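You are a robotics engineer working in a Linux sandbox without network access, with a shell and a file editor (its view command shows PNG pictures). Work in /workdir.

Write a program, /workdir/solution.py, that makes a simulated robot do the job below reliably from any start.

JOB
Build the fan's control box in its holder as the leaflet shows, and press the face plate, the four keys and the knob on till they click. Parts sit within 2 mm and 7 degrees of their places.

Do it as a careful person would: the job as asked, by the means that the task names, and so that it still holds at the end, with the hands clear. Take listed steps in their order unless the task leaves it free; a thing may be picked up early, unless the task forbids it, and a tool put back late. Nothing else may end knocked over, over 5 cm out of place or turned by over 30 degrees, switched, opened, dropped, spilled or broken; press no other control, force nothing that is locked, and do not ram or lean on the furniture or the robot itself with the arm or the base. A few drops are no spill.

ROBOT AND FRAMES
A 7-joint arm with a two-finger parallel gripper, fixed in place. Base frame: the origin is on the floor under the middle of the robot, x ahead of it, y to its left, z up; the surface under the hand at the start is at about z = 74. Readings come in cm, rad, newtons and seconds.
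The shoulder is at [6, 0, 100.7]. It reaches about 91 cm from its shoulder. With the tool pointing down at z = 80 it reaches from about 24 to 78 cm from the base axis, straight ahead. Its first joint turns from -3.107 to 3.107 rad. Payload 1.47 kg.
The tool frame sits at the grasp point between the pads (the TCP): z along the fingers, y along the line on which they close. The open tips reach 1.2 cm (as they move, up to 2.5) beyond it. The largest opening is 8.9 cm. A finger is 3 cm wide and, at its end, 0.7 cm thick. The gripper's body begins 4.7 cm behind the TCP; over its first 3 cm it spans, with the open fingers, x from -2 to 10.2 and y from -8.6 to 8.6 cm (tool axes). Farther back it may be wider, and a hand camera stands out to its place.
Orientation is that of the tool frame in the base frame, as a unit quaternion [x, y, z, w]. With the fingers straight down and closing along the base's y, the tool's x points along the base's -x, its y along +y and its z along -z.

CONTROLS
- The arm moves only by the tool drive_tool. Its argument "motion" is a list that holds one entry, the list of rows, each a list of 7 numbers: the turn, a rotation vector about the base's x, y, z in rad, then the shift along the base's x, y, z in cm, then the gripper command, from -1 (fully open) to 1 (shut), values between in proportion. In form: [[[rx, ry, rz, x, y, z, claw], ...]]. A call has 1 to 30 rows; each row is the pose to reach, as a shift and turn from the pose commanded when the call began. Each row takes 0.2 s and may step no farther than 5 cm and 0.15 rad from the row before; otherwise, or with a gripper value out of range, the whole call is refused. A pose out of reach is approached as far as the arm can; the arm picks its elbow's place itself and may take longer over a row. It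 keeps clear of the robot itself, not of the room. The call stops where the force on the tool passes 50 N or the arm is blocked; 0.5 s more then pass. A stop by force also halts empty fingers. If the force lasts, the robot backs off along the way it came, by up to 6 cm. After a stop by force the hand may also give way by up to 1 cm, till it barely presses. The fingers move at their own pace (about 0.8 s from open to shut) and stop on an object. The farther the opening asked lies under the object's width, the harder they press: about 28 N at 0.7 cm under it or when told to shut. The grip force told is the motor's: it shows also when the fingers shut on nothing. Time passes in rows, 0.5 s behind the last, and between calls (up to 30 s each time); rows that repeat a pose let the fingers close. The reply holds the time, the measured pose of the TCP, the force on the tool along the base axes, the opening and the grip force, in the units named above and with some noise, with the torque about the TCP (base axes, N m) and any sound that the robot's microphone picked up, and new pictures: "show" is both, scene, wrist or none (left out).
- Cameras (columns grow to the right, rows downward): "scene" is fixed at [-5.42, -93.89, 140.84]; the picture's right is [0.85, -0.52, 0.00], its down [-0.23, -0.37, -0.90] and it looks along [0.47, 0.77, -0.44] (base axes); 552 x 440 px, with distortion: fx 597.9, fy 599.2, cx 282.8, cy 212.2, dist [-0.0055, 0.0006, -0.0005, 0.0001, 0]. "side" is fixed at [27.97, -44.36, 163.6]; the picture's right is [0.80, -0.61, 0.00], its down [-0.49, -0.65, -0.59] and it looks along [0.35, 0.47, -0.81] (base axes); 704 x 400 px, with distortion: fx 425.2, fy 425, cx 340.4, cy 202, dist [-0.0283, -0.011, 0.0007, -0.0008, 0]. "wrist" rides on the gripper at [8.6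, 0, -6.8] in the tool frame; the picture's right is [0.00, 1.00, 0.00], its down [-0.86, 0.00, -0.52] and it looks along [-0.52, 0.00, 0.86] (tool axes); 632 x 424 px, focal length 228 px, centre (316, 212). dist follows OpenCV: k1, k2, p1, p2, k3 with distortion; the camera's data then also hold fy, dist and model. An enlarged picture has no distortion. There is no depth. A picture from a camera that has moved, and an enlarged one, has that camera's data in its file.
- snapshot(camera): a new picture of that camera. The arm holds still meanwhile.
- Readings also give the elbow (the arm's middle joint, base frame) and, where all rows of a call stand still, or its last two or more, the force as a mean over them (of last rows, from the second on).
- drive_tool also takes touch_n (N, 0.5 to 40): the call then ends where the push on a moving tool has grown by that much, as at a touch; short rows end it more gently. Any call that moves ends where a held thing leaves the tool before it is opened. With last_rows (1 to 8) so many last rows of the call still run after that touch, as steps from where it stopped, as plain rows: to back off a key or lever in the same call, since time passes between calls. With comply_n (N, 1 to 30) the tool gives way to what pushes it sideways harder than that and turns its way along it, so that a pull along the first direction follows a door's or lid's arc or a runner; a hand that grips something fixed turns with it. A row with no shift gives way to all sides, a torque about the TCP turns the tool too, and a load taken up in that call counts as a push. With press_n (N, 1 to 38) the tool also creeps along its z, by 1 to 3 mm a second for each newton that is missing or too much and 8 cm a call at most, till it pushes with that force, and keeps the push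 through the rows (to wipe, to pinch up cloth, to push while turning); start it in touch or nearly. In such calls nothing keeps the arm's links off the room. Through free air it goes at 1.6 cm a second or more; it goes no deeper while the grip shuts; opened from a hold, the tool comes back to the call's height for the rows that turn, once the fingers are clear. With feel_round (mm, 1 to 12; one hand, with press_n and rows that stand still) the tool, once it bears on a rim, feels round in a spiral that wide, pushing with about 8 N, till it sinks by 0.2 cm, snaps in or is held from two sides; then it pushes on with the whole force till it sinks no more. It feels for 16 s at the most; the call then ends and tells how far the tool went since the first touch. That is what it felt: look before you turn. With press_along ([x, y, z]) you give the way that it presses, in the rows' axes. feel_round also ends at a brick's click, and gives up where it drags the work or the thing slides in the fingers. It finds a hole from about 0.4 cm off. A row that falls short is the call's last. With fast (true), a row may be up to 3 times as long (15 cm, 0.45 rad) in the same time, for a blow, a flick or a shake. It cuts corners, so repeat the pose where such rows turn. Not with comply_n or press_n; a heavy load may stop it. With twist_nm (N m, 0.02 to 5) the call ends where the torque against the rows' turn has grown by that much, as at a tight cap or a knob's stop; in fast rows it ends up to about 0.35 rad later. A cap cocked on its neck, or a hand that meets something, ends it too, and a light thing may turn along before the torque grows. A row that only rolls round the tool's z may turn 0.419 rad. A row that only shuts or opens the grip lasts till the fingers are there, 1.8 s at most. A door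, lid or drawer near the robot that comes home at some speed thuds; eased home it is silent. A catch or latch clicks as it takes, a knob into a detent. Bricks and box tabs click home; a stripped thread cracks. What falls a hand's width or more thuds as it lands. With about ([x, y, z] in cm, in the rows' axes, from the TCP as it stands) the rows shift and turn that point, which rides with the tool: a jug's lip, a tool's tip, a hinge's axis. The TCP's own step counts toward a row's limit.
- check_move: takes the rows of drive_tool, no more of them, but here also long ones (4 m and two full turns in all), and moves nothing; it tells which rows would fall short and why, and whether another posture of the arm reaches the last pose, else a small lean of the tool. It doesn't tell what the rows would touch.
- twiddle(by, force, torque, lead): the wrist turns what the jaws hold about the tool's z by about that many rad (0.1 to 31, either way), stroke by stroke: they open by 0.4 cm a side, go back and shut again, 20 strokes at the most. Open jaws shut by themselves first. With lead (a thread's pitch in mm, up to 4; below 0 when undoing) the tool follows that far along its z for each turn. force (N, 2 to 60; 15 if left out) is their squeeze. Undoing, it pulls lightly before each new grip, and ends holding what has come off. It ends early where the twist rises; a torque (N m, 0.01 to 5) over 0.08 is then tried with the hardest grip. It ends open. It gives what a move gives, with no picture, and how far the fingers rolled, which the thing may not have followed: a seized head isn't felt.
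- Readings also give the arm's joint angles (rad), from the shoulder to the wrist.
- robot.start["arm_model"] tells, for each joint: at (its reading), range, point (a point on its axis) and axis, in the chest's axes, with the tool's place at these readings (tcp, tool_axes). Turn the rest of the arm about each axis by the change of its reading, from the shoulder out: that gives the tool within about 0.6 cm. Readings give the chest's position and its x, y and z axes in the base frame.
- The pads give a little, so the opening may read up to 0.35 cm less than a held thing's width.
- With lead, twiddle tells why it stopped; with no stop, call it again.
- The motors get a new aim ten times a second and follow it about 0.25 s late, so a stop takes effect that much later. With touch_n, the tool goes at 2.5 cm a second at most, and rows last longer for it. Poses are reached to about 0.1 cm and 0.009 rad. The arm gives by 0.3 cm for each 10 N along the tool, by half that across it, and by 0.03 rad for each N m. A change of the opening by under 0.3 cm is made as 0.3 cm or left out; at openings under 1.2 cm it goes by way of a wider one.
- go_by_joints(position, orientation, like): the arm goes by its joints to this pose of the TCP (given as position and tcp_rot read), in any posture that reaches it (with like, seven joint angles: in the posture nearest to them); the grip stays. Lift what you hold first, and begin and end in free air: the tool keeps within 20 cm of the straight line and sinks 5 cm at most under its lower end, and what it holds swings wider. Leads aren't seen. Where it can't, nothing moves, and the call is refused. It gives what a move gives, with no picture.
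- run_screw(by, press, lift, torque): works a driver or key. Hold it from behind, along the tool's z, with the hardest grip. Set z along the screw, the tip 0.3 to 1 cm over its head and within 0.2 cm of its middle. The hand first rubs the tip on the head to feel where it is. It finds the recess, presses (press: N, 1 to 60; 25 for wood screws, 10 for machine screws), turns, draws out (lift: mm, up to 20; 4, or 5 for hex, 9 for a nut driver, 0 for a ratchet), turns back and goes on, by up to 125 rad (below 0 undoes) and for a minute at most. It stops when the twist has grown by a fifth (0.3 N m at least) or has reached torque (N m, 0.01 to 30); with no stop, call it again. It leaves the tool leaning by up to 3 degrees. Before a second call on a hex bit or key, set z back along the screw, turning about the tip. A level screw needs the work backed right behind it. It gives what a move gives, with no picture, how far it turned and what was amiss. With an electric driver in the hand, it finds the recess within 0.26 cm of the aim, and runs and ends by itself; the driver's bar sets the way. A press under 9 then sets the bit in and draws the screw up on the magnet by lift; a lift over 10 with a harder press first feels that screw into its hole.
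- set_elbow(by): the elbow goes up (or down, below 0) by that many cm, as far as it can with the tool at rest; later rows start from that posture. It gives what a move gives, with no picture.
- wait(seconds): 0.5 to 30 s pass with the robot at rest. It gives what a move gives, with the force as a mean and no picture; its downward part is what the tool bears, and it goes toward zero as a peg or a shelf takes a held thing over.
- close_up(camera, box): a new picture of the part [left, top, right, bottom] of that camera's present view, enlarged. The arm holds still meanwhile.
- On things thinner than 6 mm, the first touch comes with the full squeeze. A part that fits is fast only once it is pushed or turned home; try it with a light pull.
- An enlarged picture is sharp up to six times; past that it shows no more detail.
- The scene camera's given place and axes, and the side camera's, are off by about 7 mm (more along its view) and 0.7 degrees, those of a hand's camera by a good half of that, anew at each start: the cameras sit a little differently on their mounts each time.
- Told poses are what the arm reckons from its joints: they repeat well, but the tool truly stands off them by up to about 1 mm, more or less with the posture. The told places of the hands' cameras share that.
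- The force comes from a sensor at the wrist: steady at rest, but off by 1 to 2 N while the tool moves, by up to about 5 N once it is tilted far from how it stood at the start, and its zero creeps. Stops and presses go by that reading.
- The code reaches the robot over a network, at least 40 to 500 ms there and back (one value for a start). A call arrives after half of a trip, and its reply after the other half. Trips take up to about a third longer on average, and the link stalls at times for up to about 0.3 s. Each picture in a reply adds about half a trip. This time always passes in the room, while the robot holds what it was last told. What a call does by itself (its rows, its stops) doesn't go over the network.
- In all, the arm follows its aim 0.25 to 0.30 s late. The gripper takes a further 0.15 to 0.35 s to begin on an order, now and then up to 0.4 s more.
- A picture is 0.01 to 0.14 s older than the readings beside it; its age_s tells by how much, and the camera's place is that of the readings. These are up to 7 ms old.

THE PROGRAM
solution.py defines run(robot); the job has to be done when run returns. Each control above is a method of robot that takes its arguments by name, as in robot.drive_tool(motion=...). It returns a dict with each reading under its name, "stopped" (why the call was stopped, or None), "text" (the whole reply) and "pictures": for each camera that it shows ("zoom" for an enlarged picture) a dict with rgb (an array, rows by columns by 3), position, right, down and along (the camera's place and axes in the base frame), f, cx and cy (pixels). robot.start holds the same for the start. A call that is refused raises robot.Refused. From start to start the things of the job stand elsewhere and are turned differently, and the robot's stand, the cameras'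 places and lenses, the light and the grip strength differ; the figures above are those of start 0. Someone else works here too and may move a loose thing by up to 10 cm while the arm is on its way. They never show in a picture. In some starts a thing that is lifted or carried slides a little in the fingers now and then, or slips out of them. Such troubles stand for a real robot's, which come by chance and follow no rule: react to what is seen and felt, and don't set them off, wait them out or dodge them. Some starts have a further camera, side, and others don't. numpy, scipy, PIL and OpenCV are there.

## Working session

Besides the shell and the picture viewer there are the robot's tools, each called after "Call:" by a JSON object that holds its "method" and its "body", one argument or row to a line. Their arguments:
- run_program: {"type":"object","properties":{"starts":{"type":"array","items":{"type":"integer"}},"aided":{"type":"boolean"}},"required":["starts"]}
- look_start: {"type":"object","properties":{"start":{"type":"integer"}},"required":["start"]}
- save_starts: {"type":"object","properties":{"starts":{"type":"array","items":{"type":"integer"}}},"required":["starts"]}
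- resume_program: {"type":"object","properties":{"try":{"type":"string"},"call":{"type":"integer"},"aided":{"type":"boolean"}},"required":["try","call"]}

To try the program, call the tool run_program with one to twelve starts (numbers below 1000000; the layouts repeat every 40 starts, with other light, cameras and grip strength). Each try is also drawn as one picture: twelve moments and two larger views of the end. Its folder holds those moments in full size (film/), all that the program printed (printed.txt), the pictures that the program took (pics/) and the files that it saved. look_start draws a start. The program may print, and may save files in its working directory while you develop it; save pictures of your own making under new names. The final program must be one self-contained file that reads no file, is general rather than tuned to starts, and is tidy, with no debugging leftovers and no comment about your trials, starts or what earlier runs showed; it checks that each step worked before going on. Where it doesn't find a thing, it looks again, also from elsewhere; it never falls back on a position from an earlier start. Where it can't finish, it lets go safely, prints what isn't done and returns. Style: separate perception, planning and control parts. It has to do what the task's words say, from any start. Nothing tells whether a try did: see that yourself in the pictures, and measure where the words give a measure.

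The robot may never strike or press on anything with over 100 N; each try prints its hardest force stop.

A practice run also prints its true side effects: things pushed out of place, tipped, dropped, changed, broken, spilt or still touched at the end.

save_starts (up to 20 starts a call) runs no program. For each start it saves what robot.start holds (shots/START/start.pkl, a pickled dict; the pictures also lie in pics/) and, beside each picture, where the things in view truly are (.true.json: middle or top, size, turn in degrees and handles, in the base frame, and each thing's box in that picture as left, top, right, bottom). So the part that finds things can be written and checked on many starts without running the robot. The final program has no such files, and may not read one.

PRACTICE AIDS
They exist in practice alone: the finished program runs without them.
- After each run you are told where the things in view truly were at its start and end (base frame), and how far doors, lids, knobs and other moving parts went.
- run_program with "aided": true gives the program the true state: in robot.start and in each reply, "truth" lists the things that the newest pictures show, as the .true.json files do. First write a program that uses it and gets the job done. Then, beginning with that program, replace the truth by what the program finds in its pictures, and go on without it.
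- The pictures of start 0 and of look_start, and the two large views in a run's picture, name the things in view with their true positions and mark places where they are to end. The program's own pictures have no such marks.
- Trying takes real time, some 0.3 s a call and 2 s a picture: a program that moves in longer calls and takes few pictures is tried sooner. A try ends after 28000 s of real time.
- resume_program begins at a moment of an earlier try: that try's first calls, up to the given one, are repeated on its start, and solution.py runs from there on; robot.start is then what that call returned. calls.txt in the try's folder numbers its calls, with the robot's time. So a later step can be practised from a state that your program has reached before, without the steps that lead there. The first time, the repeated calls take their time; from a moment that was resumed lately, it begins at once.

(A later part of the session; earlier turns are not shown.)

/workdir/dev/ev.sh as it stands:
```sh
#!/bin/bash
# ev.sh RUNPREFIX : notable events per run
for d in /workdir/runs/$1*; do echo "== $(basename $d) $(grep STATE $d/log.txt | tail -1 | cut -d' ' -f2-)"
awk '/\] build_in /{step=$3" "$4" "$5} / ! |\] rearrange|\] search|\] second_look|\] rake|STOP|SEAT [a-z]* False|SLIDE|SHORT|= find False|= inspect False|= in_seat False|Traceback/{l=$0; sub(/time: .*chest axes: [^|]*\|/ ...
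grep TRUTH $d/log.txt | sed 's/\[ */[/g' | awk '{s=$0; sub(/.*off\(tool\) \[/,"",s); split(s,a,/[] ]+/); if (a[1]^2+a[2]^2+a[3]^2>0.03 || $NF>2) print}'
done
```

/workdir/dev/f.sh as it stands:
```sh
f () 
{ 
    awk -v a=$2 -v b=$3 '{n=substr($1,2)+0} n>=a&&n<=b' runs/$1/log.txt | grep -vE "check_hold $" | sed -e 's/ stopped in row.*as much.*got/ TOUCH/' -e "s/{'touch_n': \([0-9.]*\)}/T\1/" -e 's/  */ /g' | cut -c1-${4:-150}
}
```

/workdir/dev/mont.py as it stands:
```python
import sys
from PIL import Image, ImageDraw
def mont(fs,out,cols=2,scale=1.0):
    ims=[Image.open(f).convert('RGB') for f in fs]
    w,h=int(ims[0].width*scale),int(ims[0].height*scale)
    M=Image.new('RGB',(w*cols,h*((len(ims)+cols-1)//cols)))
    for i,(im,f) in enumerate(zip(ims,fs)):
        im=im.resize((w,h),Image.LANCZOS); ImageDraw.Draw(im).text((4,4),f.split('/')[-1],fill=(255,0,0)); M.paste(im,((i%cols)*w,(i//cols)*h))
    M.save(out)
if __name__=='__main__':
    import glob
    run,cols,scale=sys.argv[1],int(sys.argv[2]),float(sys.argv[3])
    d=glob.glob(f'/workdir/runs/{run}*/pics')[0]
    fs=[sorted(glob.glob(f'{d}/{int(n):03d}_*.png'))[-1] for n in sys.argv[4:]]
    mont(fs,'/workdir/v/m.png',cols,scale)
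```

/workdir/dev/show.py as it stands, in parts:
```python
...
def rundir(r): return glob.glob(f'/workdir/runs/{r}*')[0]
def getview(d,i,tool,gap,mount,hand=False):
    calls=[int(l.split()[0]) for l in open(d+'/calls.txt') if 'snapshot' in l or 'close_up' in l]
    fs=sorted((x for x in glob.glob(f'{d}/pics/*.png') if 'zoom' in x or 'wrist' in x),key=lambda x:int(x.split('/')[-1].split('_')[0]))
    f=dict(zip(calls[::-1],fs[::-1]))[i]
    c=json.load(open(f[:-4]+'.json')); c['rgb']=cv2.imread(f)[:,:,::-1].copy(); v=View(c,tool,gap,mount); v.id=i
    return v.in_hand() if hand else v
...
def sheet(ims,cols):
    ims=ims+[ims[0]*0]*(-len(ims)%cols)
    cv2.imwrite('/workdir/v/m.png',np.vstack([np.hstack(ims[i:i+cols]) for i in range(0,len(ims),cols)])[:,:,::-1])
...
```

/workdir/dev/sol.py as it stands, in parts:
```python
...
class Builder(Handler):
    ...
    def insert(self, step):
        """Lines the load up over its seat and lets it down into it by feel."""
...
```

Call:
{"method": "run_program", "body": {
  "starts": [4,6,7,9,15],
  "aided": true
}}

```text
start 4: the program ran to its end; ended at 1110 s after 621 calls; force stops 0; side effects: none; picture: runs/028_start4/film.png
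truly, at the start (base frame, cm): cream switch case middle [46.9, 25.2, 74.8], turned -92.0 degrees; black key stem middle [76.7, 4.5, 76.0], turned -165.0 degrees; black key stem middle [77.9, -6.2, 76.0], turned -180.0 degrees; black key stem middle [49.4, -38.7, 76.0], turned -160.0 degrees; black key stem middle [68.4, 9.2, 76.0], turned 176.0 degrees; orange pilot lamp middle [79.2, -15.1, 75.7], turned 94.0 degrees; steel latch bar middle [70.4, -2.4, 74.2], turned -84.0 degrees; copper speed contact middle [63.5, -19.0, 75.5], turned -90.0 degrees; copper speed contact middle [63.5, -22.0, 75.5], turned -90.0 degrees; copper speed contact middle [63.5, -25.0, 75.5], turned -90.0 degrees; brass contact rail middle [63.5, -32.3, 75.5], turned -90.0 degrees; clockwork timer middle [53.1, -3.5, 76.1], turned -7.0 degrees; grey face plate middle [65.5, 31.1, 74.8], turned -145.0 degrees; red push key middle [71.9, -18.8, 74.7], turned -97.0 degrees; white push key middle [55.1, -11.6, 74.8], turned 101.0 degrees; yellow push key middle [73.0, -29.4, 74.7], turned 54.0 degrees
truly, at the end (base frame, cm): cream switch case middle [61.1, -1.9, 75.8], turned -90.0 degrees; black key stem middle [61.0, -2.5, 77.4], turned -90.0 degrees; black key stem middle [61.1, 4.7, 77.4], turned -90.0 degrees; black key stem middle [61.0, -0.1, 77.4], turned 0.0 degrees; black key stem middle [61.0, 2.3, 77.4], turned -90.0 degrees; orange pilot lamp middle [61.0, -4.4, 77.1], turned -141.0 degrees; steel latch bar middle [61.0, 1.0, 76.8], turned 90.0 degrees; copper speed contact middle [59.3, -2.5, 76.5], turned -90.0 degrees; copper speed contact middle [59.3, -0.2, 76.5], turned -90.0 degrees; copper speed contact middle [59.3, 2.2, 76.5], turned -90.0 degrees; brass contact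 rail middle [62.9, 1.1, 76.5], turned 90.0 degrees; clockwork timer middle [61.1, -7.8, 77.4], turned 78.0 degrees; grey face plate middle [61.1, -1.9, 77.5], turned -90.0 degrees; red push key middle [61.0, 4.7, 79.4], turned 90.0 degrees; white push key middle [61.1, 2.3, 79.4], turned 91.0 degrees; yellow push key middle [61.1, -0.1, 79.4], turned -90.0 degrees

start 6: the program ran to its end; ended at 1378 s after 715 calls; force stops 0; side effects: none; picture: runs/028_start6/film.png
truly, at the start (base frame, cm): cream switch case middle [43.1, 18.0, 74.8], turned -91.0 degrees; black key stem middle [74.2, -43.4, 76.0], turned -52.0 degrees; black key stem middle [75.3, -37.7, 76.0], turned -86.0 degrees; black key stem middle [50.8, -10.7, 76.0], turned 168.0 degrees; black key stem middle [47.7, -6.5, 76.0], turned 87.0 degrees; orange pilot lamp middle [76.0, -13.3, 75.7], turned 56.0 degrees; steel latch bar middle [76.7, -3.6, 74.2], turned -60.0 degrees; copper speed contact middle [63.5, -19.0, 75.5], turned -90.0 degrees; copper speed contact middle [63.5, -22.0, 75.5], turned -90.0 degrees; copper speed contact middle [63.5, -25.0, 75.5], turned -90.0 degrees; brass contact rail middle [63.5, -32.3, 75.5], turned -90.0 degrees; clockwork timer middle [80.7, 29.6, 76.1], turned 48.0 degrees; grey face plate middle [72.8, 17.2, 74.8], turned -4.0 degrees; red push key middle [68.8, -38.8, 74.7], turned -114.0 degrees; white push key middle [46.7, -0.7, 74.7], turned -117.0 degrees; yellow push key middle [46.6, -31.4, 74.7], turned 77.0 degrees
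truly, at the end (base frame, cm): cream switch case middle [61.1, -2.1, 75.8], turned -90.0 degrees; black key stem middle [61.1, 4.5, 77.4], turned 90.0 degrees; black key stem middle [61.0, 2.1, 77.4], turned 0.0 degrees; black key stem middle [61.0, -2.7, 77.4], turned -90.0 degrees; black key stem middle [61.1, -0.3, 77.4], turned -179.0 degrees; orange pilot lamp middle [61.1, -4.6, 77.1], turned 163.0 degrees; steel latch bar middle [61.0, 0.9, 76.8], turned 90.0 degrees; copper speed contact middle [59.3, -2.7, 76.5], turned -90.0 degrees; copper speed contact middle [59.3, 2.2, 76.5], turned -91.0 degrees; copper speed contact middle [59.3, -0.3, 76.5], turned -90.0 degrees; brass contact rail middle [62.9, 0.9, 76.5], turned 90.0 degrees; clockwork timer middle [61.1, -7.9, 77.4], turned 104.0 degrees; grey face plate middle [61.1, -2.1, 77.5], turned -90.0 degrees; red push key middle [61.1, 4.5, 79.4], turned 89.0 degrees; white push key middle [61.1, 2.1, 79.4], turned -90.0 degrees; yellow push key middle [61.1, -0.3, 79.5], turned -91.0 degrees

start 7: the program ran to its end; ended at 1336 s after 673 calls; force stops 0; side effects: none; picture: runs/028_start7/film.png
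truly, at the start (base frame, cm): cream switch case middle [52.0, 40.4, 74.8], turned -65.0 degrees; black key stem middle [68.6, -25.6, 76.0], turned 115.0 degrees; black key stem middle [68.7, -10.8, 76.0], turned 69.0 degrees; black key stem middle [88.7, -17.9, 76.0], turned 84.0 degrees; black key stem middle [56.6, -5.9, 76.0], turned -106.0 degrees; orange pilot lamp middle [69.3, -19.5, 75.7], turned 117.0 degrees; steel latch bar middle [76.8, -2.9, 74.2], turned -93.0 degrees; copper speed contact middle [63.5, -9.0, 75.5], turned -90.0 degrees; copper speed contact middle [63.5, -12.0, 75.5], turned -90.0 degrees; copper speed contact middle [63.5, -15.0, 75.5], turned -90.0 degrees; brass contact rail middle [63.5, -22.3, 75.5], turned -90.0 degrees; clockwork timer middle [50.7, 5.0, 76.1], turned 74.0 degrees; grey face plate middle [65.1, 34.1, 74.8], turned -86.0 degrees; red push key middle [39.4, -7.4, 74.7], turned 44.0 degrees; white push key middle [70.9, 4.2, 74.8], turned 24.0 degrees; yellow push key middle [68.7, -29.7, 74.7], turned 155.0 degrees
truly, at the end (base frame, cm): cream switch case middle [61.1, 7.9, 75.8], turned -90.0 degrees; black key stem middle [61.1, 12.2, 77.4], turned -90.0 degrees; black key stem middle [61.1, 7.4, 77.4], turned -180.0 degrees; black key stem middle [61.1, 14.6, 77.4], turned 179.0 degrees; black key stem middle [61.1, 9.8, 77.4], turned 0.0 degrees; orange pilot lamp middle [61.1, 5.5, 77.1], turned -145.0 degrees; steel latch bar middle [61.2, 11.0, 76.8], turned -90.0 degrees; brass contact rail middle [60.9, -21.4, 74.2], turned -90.0 degrees; clockwork timer middle [61.1, 2.1, 77.4], turned 154.0 degrees; grey face plate middle [61.1, 7.9, 77.5], turned -90.0 degrees; red push key middle [61.0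, 14.5, 79.4], turned 90.0 degrees; white push key middle [61.0, 12.1, 79.4], turned 90.0 degrees; yellow push key middle [61.1, 9.7, 79.4], turned -90.0 degrees; blue push key middle [61.1, 7.3, 79.4], turned 90.0 degrees; fluted timer knob middle [61.1, 2.1, 79.2], turned 123.0 degrees
SKIP rail the rail cannot be grasped where it lies

start 9: the program ran to its end; ended at 1016 s after 524 calls; force stops 0; side effects: none; picture: runs/028_start9/film.png
truly, at the start (base frame, cm): cream switch case middle [41.5, 20.0, 74.8], turned -81.0 degrees; black key stem middle [42.0, -8.8, 76.0], turned -156.0 degrees; black key stem middle [62.0, 22.4, 76.0], turned 151.0 degrees; black key stem middle [69.6, -38.1, 76.0], turned -145.0 degrees; black key stem middle [71.3, 1.0, 76.0], turned 4.0 degrees; orange pilot lamp middle [43.9, 7.2, 75.7], turned -81.0 degrees; steel latch bar middle [64.3, -0.9, 74.2], turned -86.0 degrees; copper speed contact middle [58.5, -9.0, 75.5], turned -90.0 degrees; copper speed contact middle [58.5, -12.0, 75.5], turned -90.0 degrees; copper speed contact middle [58.5, -15.0, 75.5], turned -90.0 degrees; brass contact rail middle [58.5, -22.3, 75.5], turned -90.0 degrees; clockwork timer middle [71.3, 29.6, 76.1], turned -6.0 degrees; grey face plate middle [55.1, 35.6, 74.8], turned -79.0 degrees; red push key middle [74.8, -3.7, 74.7], turned 170.0 degrees; white push key middle [69.3, -3.7, 74.8], turned -166.0 degrees; yellow push key middle [67.3, 7.3, 74.7], turned -56.0 degrees
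truly, at the end (base frame, cm): cream switch case middle [55.9, 8.0, 75.8], turned -90.0 degrees; black key stem middle [55.9, 12.2, 77.4], turned -90.0 degrees; black key stem middle [55.9, 9.9, 77.4], turned -180.0 degrees; black key stem middle [55.9, 14.6, 77.4], turned 0.0 degrees; black key stem middle [55.9, 7.5, 77.4], turned 90.0 degrees; orange pilot lamp middle [55.9, 5.6, 77.1], turned 0.0 degrees; steel latch bar middle [55.9, 11.0, 76.8], turned 89.0 degrees; copper speed contact middle [54.2, 7.5, 76.5], turned -90.0 degrees; copper speed contact middle [54.2, 9.8, 76.5], turned -90.0 degrees; copper speed contact middle [54.2, 12.3, 76.5], turned -90.0 degrees; brass contact rail middle [57.7, 11.1, 76.5], turned 90.0 degrees; clockwork timer middle [55.9, 2.2, 77.4], turned 65.0 degrees; grey face plate middle [55.9, 8.0, 77.6], turned -90.0 degrees; red push key middle [74.8, -3.7, 74.7], turned 170.0 degrees; white push key middle [69.3, -3.7, 74.8], turned -166.0 degrees; yellow push key middle [67.3, 7.3, 74.7], turned -56.0 degrees
Stopped, as the plate was not found.  Not built in: plate, blue key, yellow key, white key, red key, knob

start 15: the program ran to its end; ended at 1194 s after 623 calls; force stops 0; side effects: none; picture: runs/028_start15/film.png
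truly, at the start (base frame, cm): cream switch case middle [34.5, 28.1, 74.8], turned 64.0 degrees; black key stem middle [53.2, -19.0, 76.0], turned 175.0 degrees; black key stem middle [67.3, -0.7, 76.0], turned 93.0 degrees; black key stem middle [66.8, 9.8, 76.0], turned 95.0 degrees; black key stem middle [39.2, 4.8, 76.0], turned 38.0 degrees; orange pilot lamp middle [43.8, 21.8, 75.7], turned -161.0 degrees; steel latch bar middle [66.9, 20.6, 74.8], turned -83.0 degrees; copper speed contact middle [58.5, 6.0, 75.5], turned -90.0 degrees; copper speed contact middle [58.5, 3.0, 75.5], turned -90.0 degrees; copper speed contact middle [58.5, 0.0, 75.5], turned -90.0 degrees; brass contact rail middle [58.5, -7.3, 75.5], turned -90.0 degrees; clockwork timer middle [72.6, 42.3, 76.1], turned -165.0 degrees; grey face plate middle [52.5, 49.5, 74.8], turned -121.0 degrees; red push key middle [45.3, 17.9, 74.7], turned -94.0 degrees; white push key middle [78.4, -5.0, 74.7], turned 58.0 degrees; yellow push key middle [54.8, 9.0, 74.7], turned -163.0 degrees
truly, at the end (base frame, cm): cream switch case middle [56.1, 23.1, 75.8], turned -90.0 degrees; black key stem middle [56.0, 24.9, 77.4], turned -90.0 degrees; black key stem middle [56.0, 27.3, 77.4], turned 180.0 degrees; black key stem middle [56.0, 29.6, 77.4], turned 180.0 degrees; black key stem middle [56.0, 22.5, 77.4], turned 90.0 degrees; orange pilot lamp middle [56.1, 20.6, 77.1], turned -104.0 degrees; steel latch bar middle [56.1, 26.1, 76.8], turned 89.0 degrees; copper speed contact middle [54.2, 22.4, 76.5], turned -90.0 degrees; copper speed contact middle [54.2, 24.9, 76.5], turned -90.0 degrees; copper speed contact middle [58.5, 0.4, 75.6], turned -90.0 degrees; brass contact rail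 middle [57.9, 26.1, 76.5], turned 90.0 degrees; clockwork timer middle [56.1, 17.2, 77.4], turned -94.0 degrees; grey face plate middle [56.1, 23.1, 77.5], turned -90.0 degrees; red push key middle [56.1, 29.7, 79.4], turned -89.0 degrees; white push key middle [56.1, 27.3, 79.4], turned -90.0 degrees; yellow push key middle [56.1, 24.9, 79.4], turned 90.0 degrees
SKIP contact the contact cannot be grasped where it lies
```

```bash
cd /workdir; dev/ev.sh 028 45
```

```text
== 028_start15 STATE 18 call 622 cpu 168 t 1190.7 MB 399
[68] second_look block   <>
[199]  ! pick Setback the bar is not where it was <steel bar x-3.0>
[206] search   <steel bar x-3.0>
[210] second_look bar   <steel bar x-3.0>
[251]    SLIDE contact [ 0.09 -0.01  0.09] -1.3 <orange contact x0.6>
[296]    STOP  stopped in row 5: the held thing left the tool; the commanded pose is now the measure <orange contact x-4.2>
[296]  ! insert Slipped it slipped out of the fingers <orange contact x-4.2>
[303] search   <orange contact x-4.2>
[305] second_look contact   <orange contact x-4.2>
[307] rearrange contact orange contact x-4.2 <orange contact x-4.2>
[307]  ! rearrange Stuck the contact cannot be grasped where it lies <orange contact x-4.2>
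[307]  ! build_in Stuck the contact cannot be grasped where it lies <orange contact x-4.2>
[321]    SLIDE rail [-0.06  0.02  0.28] -2.8 <yellow rail x-3.0>
[332] rearrange timer metal timer x5.8 <metal timer x5.8>
[413]    SLIDE plate [-0.03  0.02  0.38] -0.0 <grey plate x0.0>
[461] rearrange yellow key yellow key x-1.8 <yellow key x-1.8>
[511] rearrange white key white key x-4.2 <white key x-4.2>
[277]    TRUTH copper speed contact off(tool) [0.02 -0.01 -0.19] yaw -90.0 tilt 0
[324]    TRUTH brass contact rail off(tool) [0.11 -0.05 -0.44] yaw 90.0 tilt 3
[413]    TRUTH grey face plate off(tool) [-0.07 -0.01  0.39] yaw -90.0 tilt 0
[527]    TRUTH white push key off(tool) [-0.07 -0.06  0.03] yaw 90.0 tilt 3
== 028_start4 STATE 18 call 620 cpu 78 t 1107.6 MB 418
[54] second_look white key   <>
[70] second_look block   <>
[166] rearrange stem black stem x-6.6 <black stem x-6.6>
[354] rearrange lamp orange lamp x2.5 <orange lamp x2.5>
[459] rearrange yellow key yellow key x-1.8 <yellow key x-1.8>
[510] rearrange white key white key x-4.2 <white key x-4.2>
[524]    SLIDE key [-0.01  0.02 -0.14] 3.4 <white key x-4.2>
[274]    TRUTH copper speed contact off(tool) [0.16 -0.01 -0.13] yaw -90.0 tilt 0
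[297]    TRUTH copper speed contact off(tool) [0.06  0.07 -0.2 ] yaw -90.0 tilt 1
[524]    TRUTH white push key off(tool) [0.06  0.05 -0.15] yaw 0.0 tilt 5
== 028_start6 STATE 18 call 714 cpu 98 t 1375.4 MB 478
[50]  = find False <>
[68] search   <>
[70] second_look yellow key   <>
[145] rearrange stem black stem x-4.2 <black stem x-4.2>
[190] rearrange stem black stem x-6.6 <black stem x-6.6>
[296]    STOP  stopped in row 14: the held thing left the tool; the commanded pose is now the measur <orange contact x-1.8>
[296]  ! insert Slipped it slipped out of the fingers <orange contact x-1.8>
[305] search   <orange contact x-1.8>
[309] second_look contact   <orange contact x-1.8>
[334] rearrange contact orange contact x-4.2 <orange contact x-4.2>
[346]  ! pick Setback the contact is not where it was <orange contact x-4.2>
[346]  ! rearrange Setback the contact is not where it was <orange contact x-4.2>
[354] search   <orange contact x-4.2>
[356] second_look contact   <orange contact x-4.2>
[358] rearrange contact orange contact x-4.2 <orange contact x-4.2>
[392]    STOP  stopped in row 5: the held thing left the tool; the commanded pose is now the measure <orange contact x-4.2>
[392]  ! insert Slipped it slipped out of the fingers <orange contact x-4.2>
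[399] search   <orange contact x-4.2>
[401] second_look contact   <orange contact x-4.2>
[440]    SLIDE rail [ 0.04 -0.03  0.26] -1.9 <yellow rail x-3.0>
[450] rearrange timer metal timer x5.8 <metal timer x5.8>
[531]    SLIDE plate [ 0.03 -0.06 -0.03] 0.2 <grey plate x0.0>
[563]    SLIDE key [ 0.13 -0.02  0.1 ] 0.0 <blue key x0.6>
[631] rearrange red key red key x-6.6 <red key x-6.6>
[113]    TRUTH black key stem off(tool) [0.02 -0.02  0.19] yaw -91.0 tilt 0
[374]    TRUTH copper speed contact off(tool) [0.06 0.03 0.13] yaw -90.0 tilt 4
[440]    TRUTH brass contact rail off(tool) [0.01 -0.   -0.27] yaw 90.0 tilt 5
[443]    TRUTH brass contact rail off(tool) [0.03 -0.   -0.58] yaw 90.0 tilt 7
== 028_start7 STATE 18 call 672 cpu 142 t 1332.9 MB 396
[70] second_look block   <>
[109]    SLIDE stem [0.05 0.01 0.09] -0.2 <black stem x0.6>
[165] rearrange stem black stem x-6.6 <black stem x-6.6>
[314]    STOP  stopped in row 4: the held thing left the tool; the commanded pose is now the measure <yellow rail x-3.0>
[314]  ! insert Slipped it slipped out of the fingers <yellow rail x-3.0>
[323] search   <yellow rail x-3.0>
[325] second_look rail   <yellow rail x-3.0>
[327] rearrange rail yellow rail x-3.0 <yellow rail x-3.0>
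[332]  ! pick Setback the rail is not where it was <yellow rail x-3.0>
[332]  ! rearrange Setback the rail is not where it was <yellow rail x-3.0>
[339] search   <yellow rail x-3.0>
[341] second_look rail   <yellow rail x-3.0>
[343] rearrange rail yellow rail x-3.0 <yellow rail x-3.0>
[353]  ! pick Setback the rail is not where it was <yellow rail x-3.0>
[353]  ! rearrange Setback the rail is not where it was <yellow rail x-3.0>
[362] search   <yellow rail x-3.0>
[364] second_look rail   <yellow rail x-3.0>
[366] rearrange rail yellow rail x-3.0 <yellow rail x-3.0>
[376]  ! pick Setback the rail is not where it was <yellow rail x-3.0>
[376]  ! rearrange Setback the rail is not where it was <yellow rail x-3.0>
[385] search   <yellow rail x-3.0>
[387] second_look rail   <yellow rail x-3.0>
[391] second_look rail   <yellow rail x-3.0>
[393] rearrange rail yellow rail x-3.0 <yellow rail x-3.0>
[393] rake rail 0.0 (69.52,-22.44,76.37| up[-0.   -0.71  0.71] z[-0.71  0.    0.71]) (68.12,-22.44,7 <yellow rail x-3.0>
[402] second_look rail   <yellow rail x-3.0>
[404] rearrange rail yellow rail x-3.0 <yellow rail x-3.0>
[404]  ! rearrange Stuck the rail cannot be grasped where it lies <yellow rail x-3.0>
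[404]  ! build_in Stuck the rail cannot be grasped where it lies <yellow rail x-3.0>
[541] rearrange white key white key x-4.2 <white key x-4.2>
[575]    STOP  stopped in row 4: the held thing left the tool; the commanded pose is now the measure <white key x-4.2>
[575]  ! insert Slipped it slipped out of the fingers <white key x-4.2>
[582] search   <white key x-4.2>
[584] second_look white key   <white key x-4.2>
[246]    TRUTH copper speed contact off(tool) [0.13 -0.05 -0.13] yaw -90.0 tilt 1
[249]    TRUTH copper speed contact off(tool) [0.1  -0.09 -0.12] yaw -90.0 tilt 1
== 028_start9 STATE 12 call 429 cpu 67 t 773.9 MB 360
[70] second_look block   <>
[165] rearrange stem black stem x-6.6 <black stem x-6.6>
[210] rearrange bar steel bar x-3.0 <steel bar x-3.0>
[251]    SLIDE bar [-0.    0.09  0.04] 0.4 <steel bar x-3.0>
[359] rearrange timer metal timer x5.8 <metal timer x5.8>
[455]    SEAT plate False [0.04 0.24 0.1 ] 0.97 <grey plate x0.0>
[457]    SEAT plate False [0.04 0.28 0.2 ] 0.94 <grey plate x0.0>
[457]  = in_seat False <grey plate x0.0>
[464] search   <grey plate x0.0>
[466] second_look plate   <grey plate x0.0>
[478] second_look plate   <grey plate x0.0>
[482]  = find False <grey plate x0.0>
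[501] search   <grey plate x0.0>
[503] second_look plate   <grey plate x0.0>
[509] second_look plate   <grey plate x0.0>
[517] second_look plate   <grey plate x0.0>
[523]  = find False <grey plate x0.0>
[523]  ! build_in Stuck the plate was not found <grey plate x0.0>
[302]    TRUTH copper speed contact off(tool) [0.05  0.02 -0.03] yaw -90.0 tilt 3
[349]    TRUTH brass contact rail off(tool) [0.05  0.04 -0.32] yaw 91.0 tilt 0
[352]    TRUTH brass contact rail off(tool) [0.02 -0.03 -0.34] yaw 91.0 tilt 0
[392]    TRUTH clockwork timer off(tool) [0.09 -0.14  0.07] yaw 64.0 tilt 0
```

```bash
cd /workdir; . dev/f.sh; f 028_start9 420 460 170 | grep -v "drive 1 "
```

```text
[420] drive 10 T5 [56.12, 5.16, 81.88] F [0.3, -0.5, -0.3] gap 0.92 
[421] TRUTH orange pilot lamp off(tool) [-0.04 -0.05 0.05] yaw 0.0 tilt 1
[421] fit#306 follow_slide lamp v[421] (-0.461,0.060,-4.727|179.98 t0.0,0.8) s0.76/0.75
[421] fit#307 locate_base case v[421] (56.153,7.996,75.048|-89.64) s0.83/0.82
[422] drive 3 [56.17, 5.17, 81.62] [0.703, 0.711, -0.002, 0.001] F [0.5, -0.1, 0.0] gap 0.92 
[423] drive 3 [56.13, 5.14, 81.52] [0.707, 0.708, 0.002, 0.001] F [0.2, -0.2, -0.1] gap 0.92 
[424] drive 13 T6 [56.16, 5.04, 80.35] F [0.5, -0.2, 0.7] gap 0.92 TOUCH
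[426] in_seat orange lamp x2.5 lamp 0.0
[427] fit#308 locate_base case v[427] (56.179,7.866,75.048|-89.71) s0.81/0.79
[427] fit#309 sits_at lamp v[427] (56.193,5.357,75.456|98.72) s0.76/0.75
[427] SEAT lamp True [ 0. -0.04 0. ] 0.76
[429] fit#310 locate_base case v[429] (56.105,7.952,75.048|-89.66) s0.94/0.93
[429] fit#311 sits_at lamp v[429] (56.126,5.444,75.460|93.89) s0.84/0.84
[429] SEAT lamp True [0. 0. 0.] 0.84
[429] = in_seat True
[429] STATE 12 call 429 cpu 67 t 773.9 MB 360
[429] build_in grey plate x0.0
[429] pick plate grasp(0.000,0.000,2.526|0.00) w5.8 o7.2
[430] look_over plate (55.239,35.701,76.575|-79.06)
[432] fit#312 look_over plate v[432] (55.237,35.668,74.049|-79.13) s0.98/0.98
[434] drive 11 T5 [55.23, 35.7, 78.12] F [0.6, 0.0, -0.1] gap 7.2 
[435] fit#313 pinpoint plate v[432, 435] (55.245,35.654,74.092|-79.13 t0.4,0.0) s0.96/0.97
[435] fit#314 pinpoint plate v[432, 435] (55.246,35.639,74.075|-79.12) s0.93/0.96
[435] = look_over True
[435] lower_round plate grasp(0.000,0.000,2.526|0.00) w5.8 o7.2
[436] drive 3 [55.24, 35.7, 78.12] [0.636, 0.772, 0.0, -0.004] F [0.5, -0.2, -0.3] gap 7.2 
[437] drive 8 T3 [55.33, 35.58, 76.61] F [0.6, -0.3, -0.3] gap 7.2 
[437] = lower_round True
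[439] fit#315 pick plate v[439] (-0.072,0.043,-2.555|0.38 t0.0,0.3) s0.96/0.95
[440] insert grey plate x0.0
[442] TRUTH grey face plate off(tool) [ 0.05 -0.14 0.03] yaw -90.0 tilt 0
[442] fit#316 follow_slide plate v[442] (-0.088,0.049,-2.535|0.50 t0.0,0.4) s0.93/0.92
[442] fit#317 locate_base case v[442] (56.208,7.990,75.048|-90.02) s0.83/0.83
[444] drive 3 T5 [56.12, 7.98, 82.72] [0.709, 0.705, -0.002, 0.002] F [0.5, -0.2, -0.5] gap 5.8 
[445] TRUTH grey face plate off(tool) [ 0.06 -0.06 0.01] yaw -90.0 tilt 0
[445] fit#318 follow_slide plate v[445] (-0.066,0.059,-2.552|0.47 t0.0,0.4) s0.92/0.90
[446] drive 3 [56.18, 7.9, 82.41] [0.709, 0.705, -0.002, 0.002] F [0.3, -0.2, -0.4] gap 5.8 
[447] drive 26 T6 [56.28, 7.93, 80.68] F [0.6, -0.2, 0.3] gap 5.8 TOUCH
[449] TRUTH grey face plate off(tool) [ 0.06 -0.06 0.07] yaw -90.0 tilt 0
[449] fit#319 follow_slide plate v[449] (-0.087,0.055,-2.545|0.48 t0.0,0.5) s0.93/0.92
[449] fit#320 locate_base case v[449] (55.968,7.750,75.048|-90.02) s0.00/0.00
[450] drive 3 [55.84, 7.98, 82.37] [0.71, 0.705, -0.002, 0.001] F [0.6, -0.1, -0.5] gap 5.8 
[451] drive 3 [55.95, 7.88, 82.47] [0.71, 0.705, 0.002, 0.001] F [0.3, -0.3, -0.7] gap 5.8 
[452] drive 27 T6 [56.02, 7.92, 79.34] F [0.8, -0.4, -0.1] gap 5.8 TOUCH
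[454] in_seat grey plate x0.0 plate 2.9
[455] fit#321 sits_at plate v[455] (56.024,8.010,76.769|-89.93) s0.97/0.97
[455] SEAT plate False [0.04 0.24 0.1 ] 0.97
[457] fit#322 sits_at plate v[457] (56.029,8.045,76.850|-89.92) s0.94/0.94
[457] SEAT plate False [0.04 0.28 0.2 ] 0.94
[457] = in_seat False
[458] views_round 
```

```bash
cd /workdir; . dev/f.sh; f 028_start15 296 307 170; f 028_start7 314 404 170 | grep -vE "drive 1 |views_round|recheck|= find|find rail|search|= inspect|! rearrange"
```

```text
[296] STOP time: 558.7 | position: [56.05, 2.99, 84.42] | tcp_rot: [1.0, -0.002, -0.001, 0.002] | force: [0.4, -0.1, 0.3] | torque: [0.01, 0.04, -0.01] | finger_gap: 0.0 
[296] drive 18 [56.05, 2.99, 84.42] F [0.4, -0.1, 0.3] gap 0.0 stopped in row 5: the held thing left the tool; the commanded pose is now the measured one
[296] ! insert Slipped it slipped out of the fingers
[297] drive 1 [56.08, 2.96, 84.37] F [0.1, 0.0, 0.3] gap 0.61 
[297] views_round 
[303] = views_round 
[303] recheck 
[303] search 
[303] leads contact 
[303] = leads 
[303] find contact 
[303] inspect contact (57.182,2.986,80.475|-90.21 t-0.2,-0.1)
[305] fit#266 recognise contact (58.465,2.940,74.296|-90.60) s0.92/0.92
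[305] fit#270 recognise contact (57.81,3.79,74.17| up[-0. 1. -0.] z[ 0. -1. -0.]) s1.00/1.00
[305] fit#277 recognise contact (58.55,3.10,74.51| up[1. 0. 0.] z[ 0.05 -1. 0. ]) s0.70/0.67
[305] second_look contact 
[307] fit#282 second_look contact v[305, 307] (57.81,3.79,74.17| up[-0. 1. -0.] z[ 0. -1. -0.]) s1.00/1.00
[307] fit#283 second_look contact v[305, 307] (58.465,2.940,74.289|-90.69) s0.64/0.72
[307] fit#294 second_look contact v[305, 307] (58.54,3.10,74.51| up[ 1. -0. -0.] z[ 0.06 -1. -0. ]) s0.26/0.42
[307] = second_look fit#282 (57.81,3.79,74.17| up[-0. 1. -0.] z[ 0. -1. -0.]) s1.00/1.00
[307] = inspect 1.0
[307] = find True
[307] rearrange contact orange contact x-4.2
[307] ! rearrange Stuck the contact cannot be grasped where it lies
[307] ! build_in Stuck the contact cannot be grasped where it lies
[307] STATE 9 call 307 cpu 142 t 574.5 MB 360
[307] build_in yellow rail x-3.0
[307] pick rail grasp(-5.100,0.000,4.172|180.00) w0.4 o1.8
[314] STOP time: 613.5 | position: [63.64, -16.5, 84.69] | tcp_rot: [0.744, -0.668, 0.0, 0.001] | force: [-0.2, -0.3, -0.4] | torque: [0.03, -0.04, -0.01] | finger_gap: 0
[314] drive 28 [63.64, -16.5, 84.69] F [-0.2, -0.3, -0.4] gap 0.0 stopped in row 4: the held thing left the tool; the commanded pose is now the measured one
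[314] ! insert Slipped it slipped out of the fingers
[321] inspect yellow key (68.678,-29.742,74.012|155.28)
[323] fit#264 recognise yellow key (68.687,-29.747,74.012|155.24) s0.74/0.74
[323] leads rail 
[323] = leads 
[323] inspect rail (64.203,-21.534,80.544|-83.67 t-0.2,0.1)
[325] fit#271 recognise rail (63.762,-22.723,74.392|-86.56) s0.78/0.78
[325] fit#275 recognise rail (62.52,-20.27,74.21| up[0. 1. 0.] z[1. 0. 0.]) s1.00/1.00
[325] second_look rail 
[327] fit#278 second_look rail v[325, 327] (62.52,-20.27,74.21| up[0. 1. 0.] z[1. 0. 0.]) s1.00/1.00
[327] fit#279 second_look rail v[325, 327] (63.762,-22.733,74.388|-86.57) s0.37/0.48
[327] = second_look fit#278 (62.52,-20.27,74.21| up[0. 1. 0.] z[1. 0. 0.]) s1.00/1.00
[327] rearrange rail yellow rail x-3.0
[327] pick rail grasp(-4.31,2.81,1.15| up[ 0. -1. 0.] z[-0.5 0.87 0. ]) w2.3 o3.7 up[-1. -0. -0.] True
[328] look_over rail (63.674,-24.581,77.013|90.03 t30.0,0.0)
[330] fit#290 look_over rail v[330] (62.17,-20.62,74.21| up[0. 1. 0.] z[1. 0. 0.]) s0.00/0.00
[330] = look_over False
[332] ! pick Setback the rail is not where it was
[339] leads rail 
[339] = leads 
[339] inspect rail (62.52,-20.27,74.21| up[0. 1. 0.] z[1. 0. 0.])
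[341] fit#291 recognise rail (63.578,-20.331,74.012|93.43) s0.76/0.72
[341] fit#295 recognise rail (64.83,-21.53,74.21| up[0. 1. 0.] z[-1. -0. 0.]) s1.00/1.00
[341] second_look rail 
[343] fit#301 second_look rail v[341, 343] (64.83,-21.53,74.21| up[-0. 1. -0.] z[-1. -0. -0.]) s0.86/0.93
[343] fit#302 second_look rail v[341, 343] (63.579,-20.328,74.001|93.42) s0.20/0.42
[343] = second_look fit#301 (64.83,-21.53,74.21| up[-0. 1. -0.] z[-1. -0. -0.]) s0.86/0.93
[343] rearrange rail yellow rail x-3.0
[343] pick rail grasp(4.31,2.81,1.15| up[0. 1. 0.] z[0.5 0.87 0. ]) w2.3 o3.7 up[1. 0. 0.] True
[344] look_over rail (63.691,-25.841,77.019|90.17 t30.0,0.1)
[346] fit#313 look_over rail v[346] (64.87,-22.05,74.21| up[-0. 1. -0.] z[-1. -0. -0.]) s1.00/1.00
[348] drive 14 T5 [63.72, -25.84, 77.94] F [-0.7, 0.0, 0.1] gap 3.73 
[349] fit#314 pinpoint rail v[346, 349] (64.89,-22.00,74.01| up[0. 1. 0.] z[-1. -0. 0.]) s1.00/1.00
[349] fit#315 pinpoint rail v[346, 349] (64.87,-22.31,74.21| up[-0. 1. -0.] z[-1. -0. -0.]) s1.00/1.00
[349] = look_over True
[349] lower_round rail grasp(4.31,2.81,1.15| up[0. 1. 0.] z[0.5 0.87 0. ]) w2.3 o3.7 up[1. 0. 0.] True
[350] drive 3 [63.68, -26.6, 77.93] [-0.683, 0.684, 0.182, 0.183] F [-0.1, 0.2, -0.4] gap 3.67 
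[351] drive 4 T3 [63.78, -26.66, 77.63] F [-0.3, -0.2, -0.1] gap 3.73 TOUCH
[351] = lower_round False
[353] ! pick Setback the rail is not where it was
[360] inspect yellow key (68.687,-29.747,74.012|155.24)
[362] fit#319 recognise yellow key (68.653,-29.741,74.012|-24.78) s0.70/0.70
[362] leads rail 
[362] = leads 
[362] inspect rail (64.87,-22.31,74.21| up[0. 1. 0.] z[1. 0. 0.])
[364] fit#320 recognise rail (63.487,-22.759,74.392|-89.93) s0.84/0.83
[364] fit#324 recognise rail (64.85,-21.96,74.21| up[-0. 1. -0.] z[-1. -0. -0.]) s1.00/1.00
[364] second_look rail 
[366] fit#330 second_look rail v[364, 366] (64.82,-21.98,74.21| up[ 0. 1. -0.] z[-1. 0.01 -0. ]) s0.70/0.73
[366] fit#341 second_look rail v[364, 366] (63.488,-22.773,74.374|-89.94) s0.52/0.57
[366] = second_look fit#332 (64.82,-21.31,74.18| up[0. 0.97 0.26] z[-0.97 -0. 0.26]) s1.00/1.00
[366] rearrange rail yellow rail x-3.0
[366] pick rail grasp(0.71,1.97,1.68| up[-0. 0.97 0.26] z[0. 0.97 0.26]) w2.3 o3.7 up[0. 1. 0.3] False
[367] look_over rail (63.705,-22.014,76.521|90.03)
[369] fit#352 look_over rail v[369] (64.84,-21.56,74.18| up[0. 0.97 0.26] z[-0.97 0. 0.26]) s1.00/1.00
[371] drive 12 T5 [63.69, -22.01, 78.05] F [-0.1, 0.0, -0.4] gap 3.67 
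[372] fit#353 pinpoint rail v[369, 372] (64.84,-21.55,74.11| up[0. 0.97 0.26] z[-0.97 0. 0.26]) s1.00/1.00
[372] fit#354 pinpoint rail v[369, 372] (64.83,-21.69,74.59| up[-0. 1. 0.] z[-1. -0. 0.]) s1.00/1.00
[372] = look_over True
[372] lower_round rail grasp(0.71,1.97,1.68| up[-0. 0.97 0.26] z[0. 0.97 0.26]) w2.3 o3.7 up[0. 1. 0.3] False
[374] drive 6 T3 [62.79, -22.41, 77.94] F [-0.7, -0.1, -0.2] gap 3.73 TOUCH
[374] = lower_round False
[376] ! pick Setback the rail is not where it was
[383] inspect yellow key (68.653,-29.741,74.012|-24.78)
[385] fit#357 recognise yellow key (68.660,-29.741,74.012|155.26) s0.72/0.72
[385] leads rail 
[385] = leads 
[385] inspect rail (64.83,-21.69,74.59| up[-0. 1. 0.] z[-1. -0. 0.])
[387] fit#359 recognise rail (62.380,-21.289,74.012|-89.97) s0.78/0.76
[387] fit#363 recognise rail (64.82,-22.39,74.21| up[-0. 1. -0.] z[-1. -0. -0.]) s1.00/1.00
[387] second_look rail 
[389] fit#369 second_look rail v[387, 389] (64.82,-22.41,74.21| up[-0. 1. -0.] z[-1. -0. -0.]) s0.90/0.93
[389] fit#370 second_look rail v[387, 389] (62.380,-21.278,74.013|-89.97) s0.37/0.48
[389] = second_look fit#369 (64.82,-22.41,74.21| up[-0. 1. -0.] z[-1. -0. -0.]) s0.90/0.93
[389] inspect rail (60.35,-21.50,74.21| up[0. 1. 0.] z[ 1. -0. 0.])
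[391] fit#381 recognise rail (62.368,-21.251,74.012|90.04) s0.71/0.64
[391] fit#387 recognise rail (62.67,-21.44,74.21| up[0. 1. 0.] z[-1. -0. 0.]) s0.55/0.53
[391] second_look rail 
[393] fit#391 second_look rail v[391, 393] (62.369,-21.270,74.023|90.05) s0.24/0.40
[393] fit#402 second_look rail v[391, 393] (62.67,-21.44,74.24| up[ 0. 1. -0.] z[-1. -0. -0.]) s0.55/0.69
[393] = second_look fit#404 (62.31,-21.44,75.51| up[-0. 0.81 -0.59] z[-0.81 0. -0.59]) s0.83/0.85
[393] rearrange rail yellow rail x-3.0
[393] rake rail 0.0 (69.52,-22.44,76.37| up[-0. -0.71 0.71] z[-0.71 0. 0.71]) (68.12,-22.44,76.37| up[-0. -0.71 0.71] z[-0.71 0. 0.71])
[396] drive 15 T5 [69.54, -22.46, 76.38] F [0.0, -0.1, -0.5] gap 0.0 
[397] drive 6 T8 [68.1, -22.47, 76.36] F [-0.1, -0.3, -0.5] gap 0.0 
[398] drive 3 [68.25, -22.44, 76.36] [0.654, -0.653, 0.27, -0.27] F [0.0, -0.1, -0.4] gap 0.0 
[400] inspect rail (60.88,-21.47,75.50| up[0. 0.81 0.59] z[ 0.81 -0. 0.59]) 1.8 True
[402] fit#414 recognise rail (58.414,-21.516,74.012|-92.41) s0.69/0.57
[402] fit#417 recognise rail (62.12,-21.41,74.21| up[ 0. 1. -0.] z[-1. 0. -0.]) s0.85/0.84
[402] second_look rail 
[404] fit#423 second_look rail v[402, 404] (62.11,-21.45,74.29| up[0. 1. 0.] z[-1. 0. 0.]) s0.67/0.74
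[404] fit#434 second_look rail v[402, 404] (58.411,-21.520,74.019|-92.42) s0.39/0.41
[404] = second_look fit#423 (62.11,-21.45,74.29| up[0. 1. 0.] z[-1. 0. 0.]) s0.67/0.74
[404] rearrange rail yellow rail x-3.0
[404] ! build_in Stuck the rail cannot be grasped where it lies
[404] STATE 10 call 404 cpu 118 t 807.6 MB 360
[404] build_in metal timer x5.8
[404] pick timer grasp(0.000,0.000,3.710|-165.00) w4.4 o5.8
```

```bash
cd /workdir; python3 - <<'EOF'
import sys,glob; sys.path.insert(0,'dev')
from mont import mont
fs=[glob.glob(f'runs/{r}/pics/{n:03d}_*.png')[0] for r,n in (('028_start15',305),('028_start15',307),('028_start7',325),('028_start7',327),('028_start7',387),('028_start7',402),('028_start6',309),('028_start6',356),('028_start6',401))]
mont(fs,'v/m.png',3,0.7)
EOF
```

```text
Traceback (most recent call last):
  File "<stdin>", line 3, in <module>
IndexError: list index out of range
```

View /workdir/v/m.png

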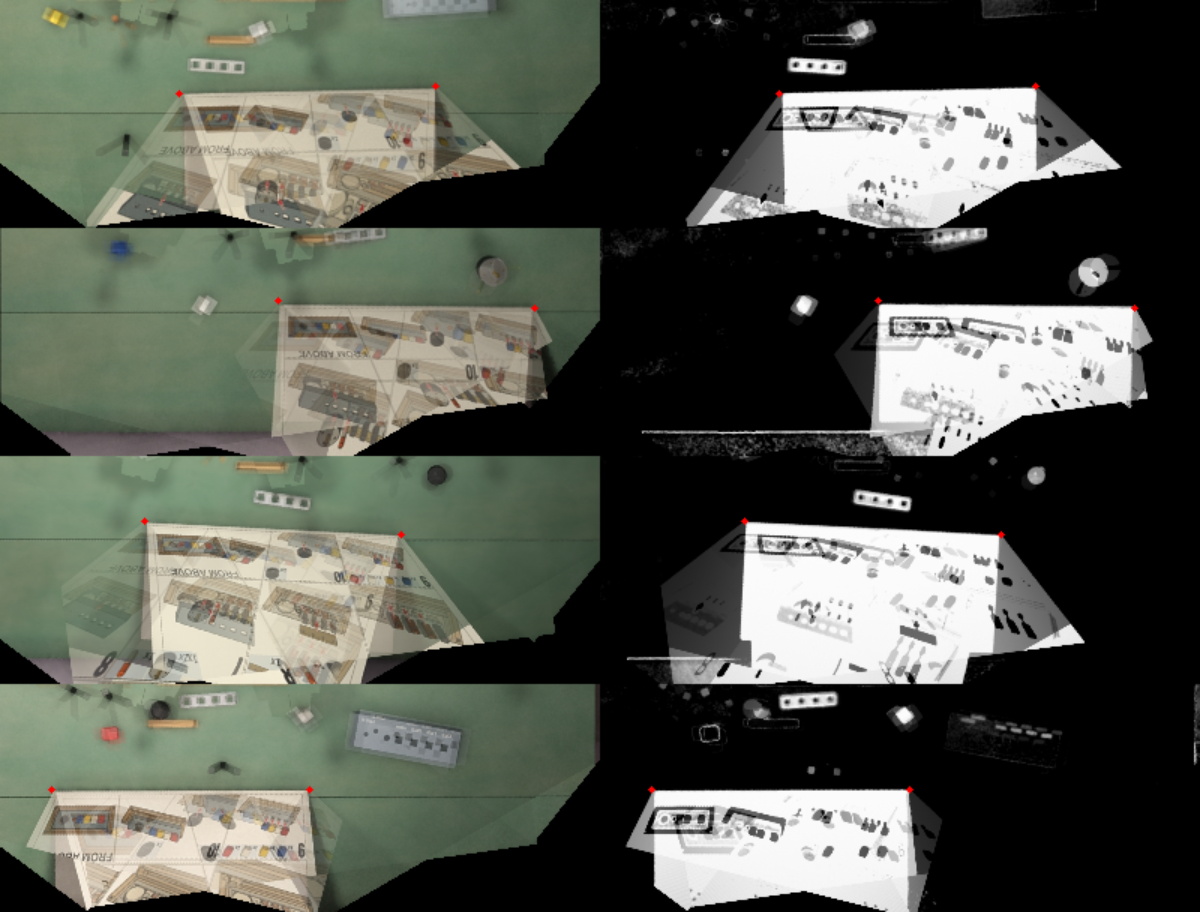

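```bash
cd /workdir; for r in 028_start15 028_start7 028_start6; do ls runs/$r/pics | grep png | wc -l; ls runs/$r/pics | grep png | cut -c1-3 | tr '\n' ' ' | cut -c1-900; echo; done; df -h /workdir | tail -1; cat dev/show.py | head -30
```

```text
187
000 000 000 005 008 010 013 015 018 020 023 025 028 031 034 037 040 042 045 048 050 053 056 058 061 063 066 068 071 073 076 078 081 083 085 088 090 096 100 104 108 111 118 121 124 127 132 135 139 145 148 151 155 159 163 166 171 174 177 180 185 188 191 198 200 203 206 211 214 217 224 226 229 233 238 240 242 245 247 249 252 256 262 266 269 275 277 280 283 288 291 294 299 302 305 308 312 315 319 324 326 329 332 336 342 344 346 348 350 354 357 361 365 368 375 377 380 383 390 394 400 403 406 411 414 417 422 424 427 430 435 438 441 446 448 451 454 459 462 465 471 473 485 488 492 495 498 505 507 515 518 524 529 535 538 541 545 548 551 557 559 567 570 576 580 587 590 593 597 601 604 609 611 620 623 627 630 633 638 640 648 652 656 659 662 667 669 

209
000 000 000 005 008 010 013 015 018 020 023 025 028 031 034 037 040 042 045 051 053 056 059 061 064 066 069 071 074 076 079 081 083 086 088 091 093 098 102 107 110 114 120 122 125 129 133 137 140 146 148 151 155 159 163 166 171 174 177 180 185 188 191 197 199 202 206 210 214 221 224 228 232 235 238 244 246 249 252 259 262 265 271 273 276 279 283 287 290 295 297 300 304 308 311 314 320 322 325 328 332 335 339 344 346 349 352 356 362 364 366 368 370 372 375 381 383 385 387 389 392 395 403 405 407 409 411 413 416 420 427 429 431 433 435 437 439 441 451 453 457 460 464 467 470 475 477 481 484 488 491 494 499 501 504 508 512 515 518 524 526 540 543 547 550 553 558 560 569 572 576 579 582 588 590 599 602 608 612 618 621 625 629 634 636 638 640 642 645 648 652 655 658 664 666 674 677 681 684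 687 692 694 703 706 710 713 716 721 723 

214
000 000 000 005 008 010 013 015 018 020 023 025 028 031 034 037 040 042 045 048 050 053 056 058 061 063 066 068 071 073 075 078 080 083 085 088 090 093 097 103 107 111 115 121 123 126 130 134 138 141 148 150 153 157 161 165 168 175 177 180 184 188 193 199 205 208 212 216 219 224 226 230 233 239 244 250 254 257 261 264 268 273 275 278 282 288 291 294 300 302 305 308 313 316 319 325 327 331 334 338 343 345 347 349 352 354 356 359 362 366 370 373 378 380 383 386 397 399 401 403 405 409 412 418 422 429 432 435 439 444 446 448 450 452 456 459 463 466 469 474 476 479 483 487 491 494 499 501 504 508 514 518 524 527 530 535 538 541 546 548 551 554 558 562 565 570 572 575 578 582 585 589 595 597 608 611 615 619 622 628 630 638 641 645 650 653 658 660 663 666 670 673 676 681 683 692 695 701 705 711 714 717 722 726 729 734 736 744 747 751 754 758 763 765 

/dev/vda        252G  3.7G   78G   5% /
"""show.py RUN fit[:view] ... -> v/m.png  (model edges over the pictures); options c=cols s=scale z=crop px raw"""
import sys,glob,json,pickle; sys.path.insert(0,'/workdir/dev')
from sol import *
def rundir(r): return glob.glob(f'/workdir/runs/{r}*')[0]
def getview(d,i,tool,gap,mount,hand=False):
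    calls=[int(l.split()[0]) for l in open(d+'/calls.txt') if 'snapshot' in l or 'close_up' in l]
    fs=sorted((x for x in glob.glob(f'{d}/pics/*.png') if 'zoom' in x or 'wrist' in x),key=lambda x:int(x.split('/')[-1].split('_')[0]))
    f=dict(zip(calls[::-1],fs[::-1]))[i]
    c=json.load(open(f[:-4]+'.json')); c['rgb']=cv2.imread(f)[:,:,::-1].copy(); v=View(c,tool,gap,mount); v.id=i
    return v.in_hand() if hand else v
def getfit(d,n):
    f=pickle.load(open(d+'/fits.pkl','rb'))[n]
    f['V']=[getview(d,*v,f['hand']) for v in f['views']]; f['shape']=SHAPES[f['kind']]; f['O']=[(SHAPES[k],p) for k,p in f['others'] if k in SHAPES]
    return f
def overlay(v,shape,pose,others=(),size=400,label='',raw=False,pad=25,gain=1.0):
    pts,sp,n,_=visible_edges(v,shape,pose,others,4.0); c=v.project(apply(pose,shape.corners))
    lo=np.clip(c.min(0)-pad,0,v.size); hi=np.clip(c.max(0)+pad,0,v.size); h=max((hi-lo).max(),40); m=(lo+hi)/2; k=size/h
    A=np.float32([[k,0,size/2-k*m[0]],[0,k,size/2-k*m[1]]])
    im=cv2.warpAffine((255*(v.rgb/255.)**gain).astype('u1'),A,(size,size),flags=cv2.INTER_CUBIC)
    if not raw:
        for p in sp@A[:,:2].T+A[:,2]: cv2.circle(im,(int(p[0]*16),int(p[1]*16)),12,(255,0,255),-1,cv2.LINE_AA,4)
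    cv2.putText(im,label,(3,14),0,.45,(255,255,0),1); return im
def sheet(ims,cols):
    ims=ims+[ims[0]*0]*(-len(ims)%cols)
    cv2.imwrite('/workdir/v/m.png',np.vstack([np.hstack(ims[i:i+cols]) for i in range(0,len(ims),cols)])[:,:,::-1])
if __name__=='__main__':
    d=rundir(sys.argv[1]); o=dict(c=3,s=400,g=0.7,p=25); ims=[]
    for a in sys.argv[2:]:
        if '=' in a: o[a[0]]=float(a[2:]); continue
        raw=a.endswith('r'); a=a.rstrip('r'); f=getfit(d,int(a.split(':')[0]))
```

```bash
cd /workdir; cat > dev/pics.py <<'EOF'
"""pics.py cols scale RUN:call,call ... -> v/m.png (pictures by call number)"""
from show import *
ims=[]; k=float(sys.argv[2])
for a in sys.argv[3:]:
    r,cs=a.split(':')
    for c in cs.split(','):
        im=cv2.resize(getview(rundir(r),int(c),np.eye(4),.6,np.eye(4)).rgb,(int(632*k),int(424*k)),interpolation=cv2.INTER_AREA)
        cv2.putText(im,f'{r}:{c}',(3,14),0,.45,(255,255,0),1); ims.append(im)
sheet(ims,int(sys.argv[1]))
EOF
python3 dev/pics.py 3 0.7 028_start15:305,307 028_start7:325,327,387,402 028_start6:309,356,401
```

```text
(no output)
```

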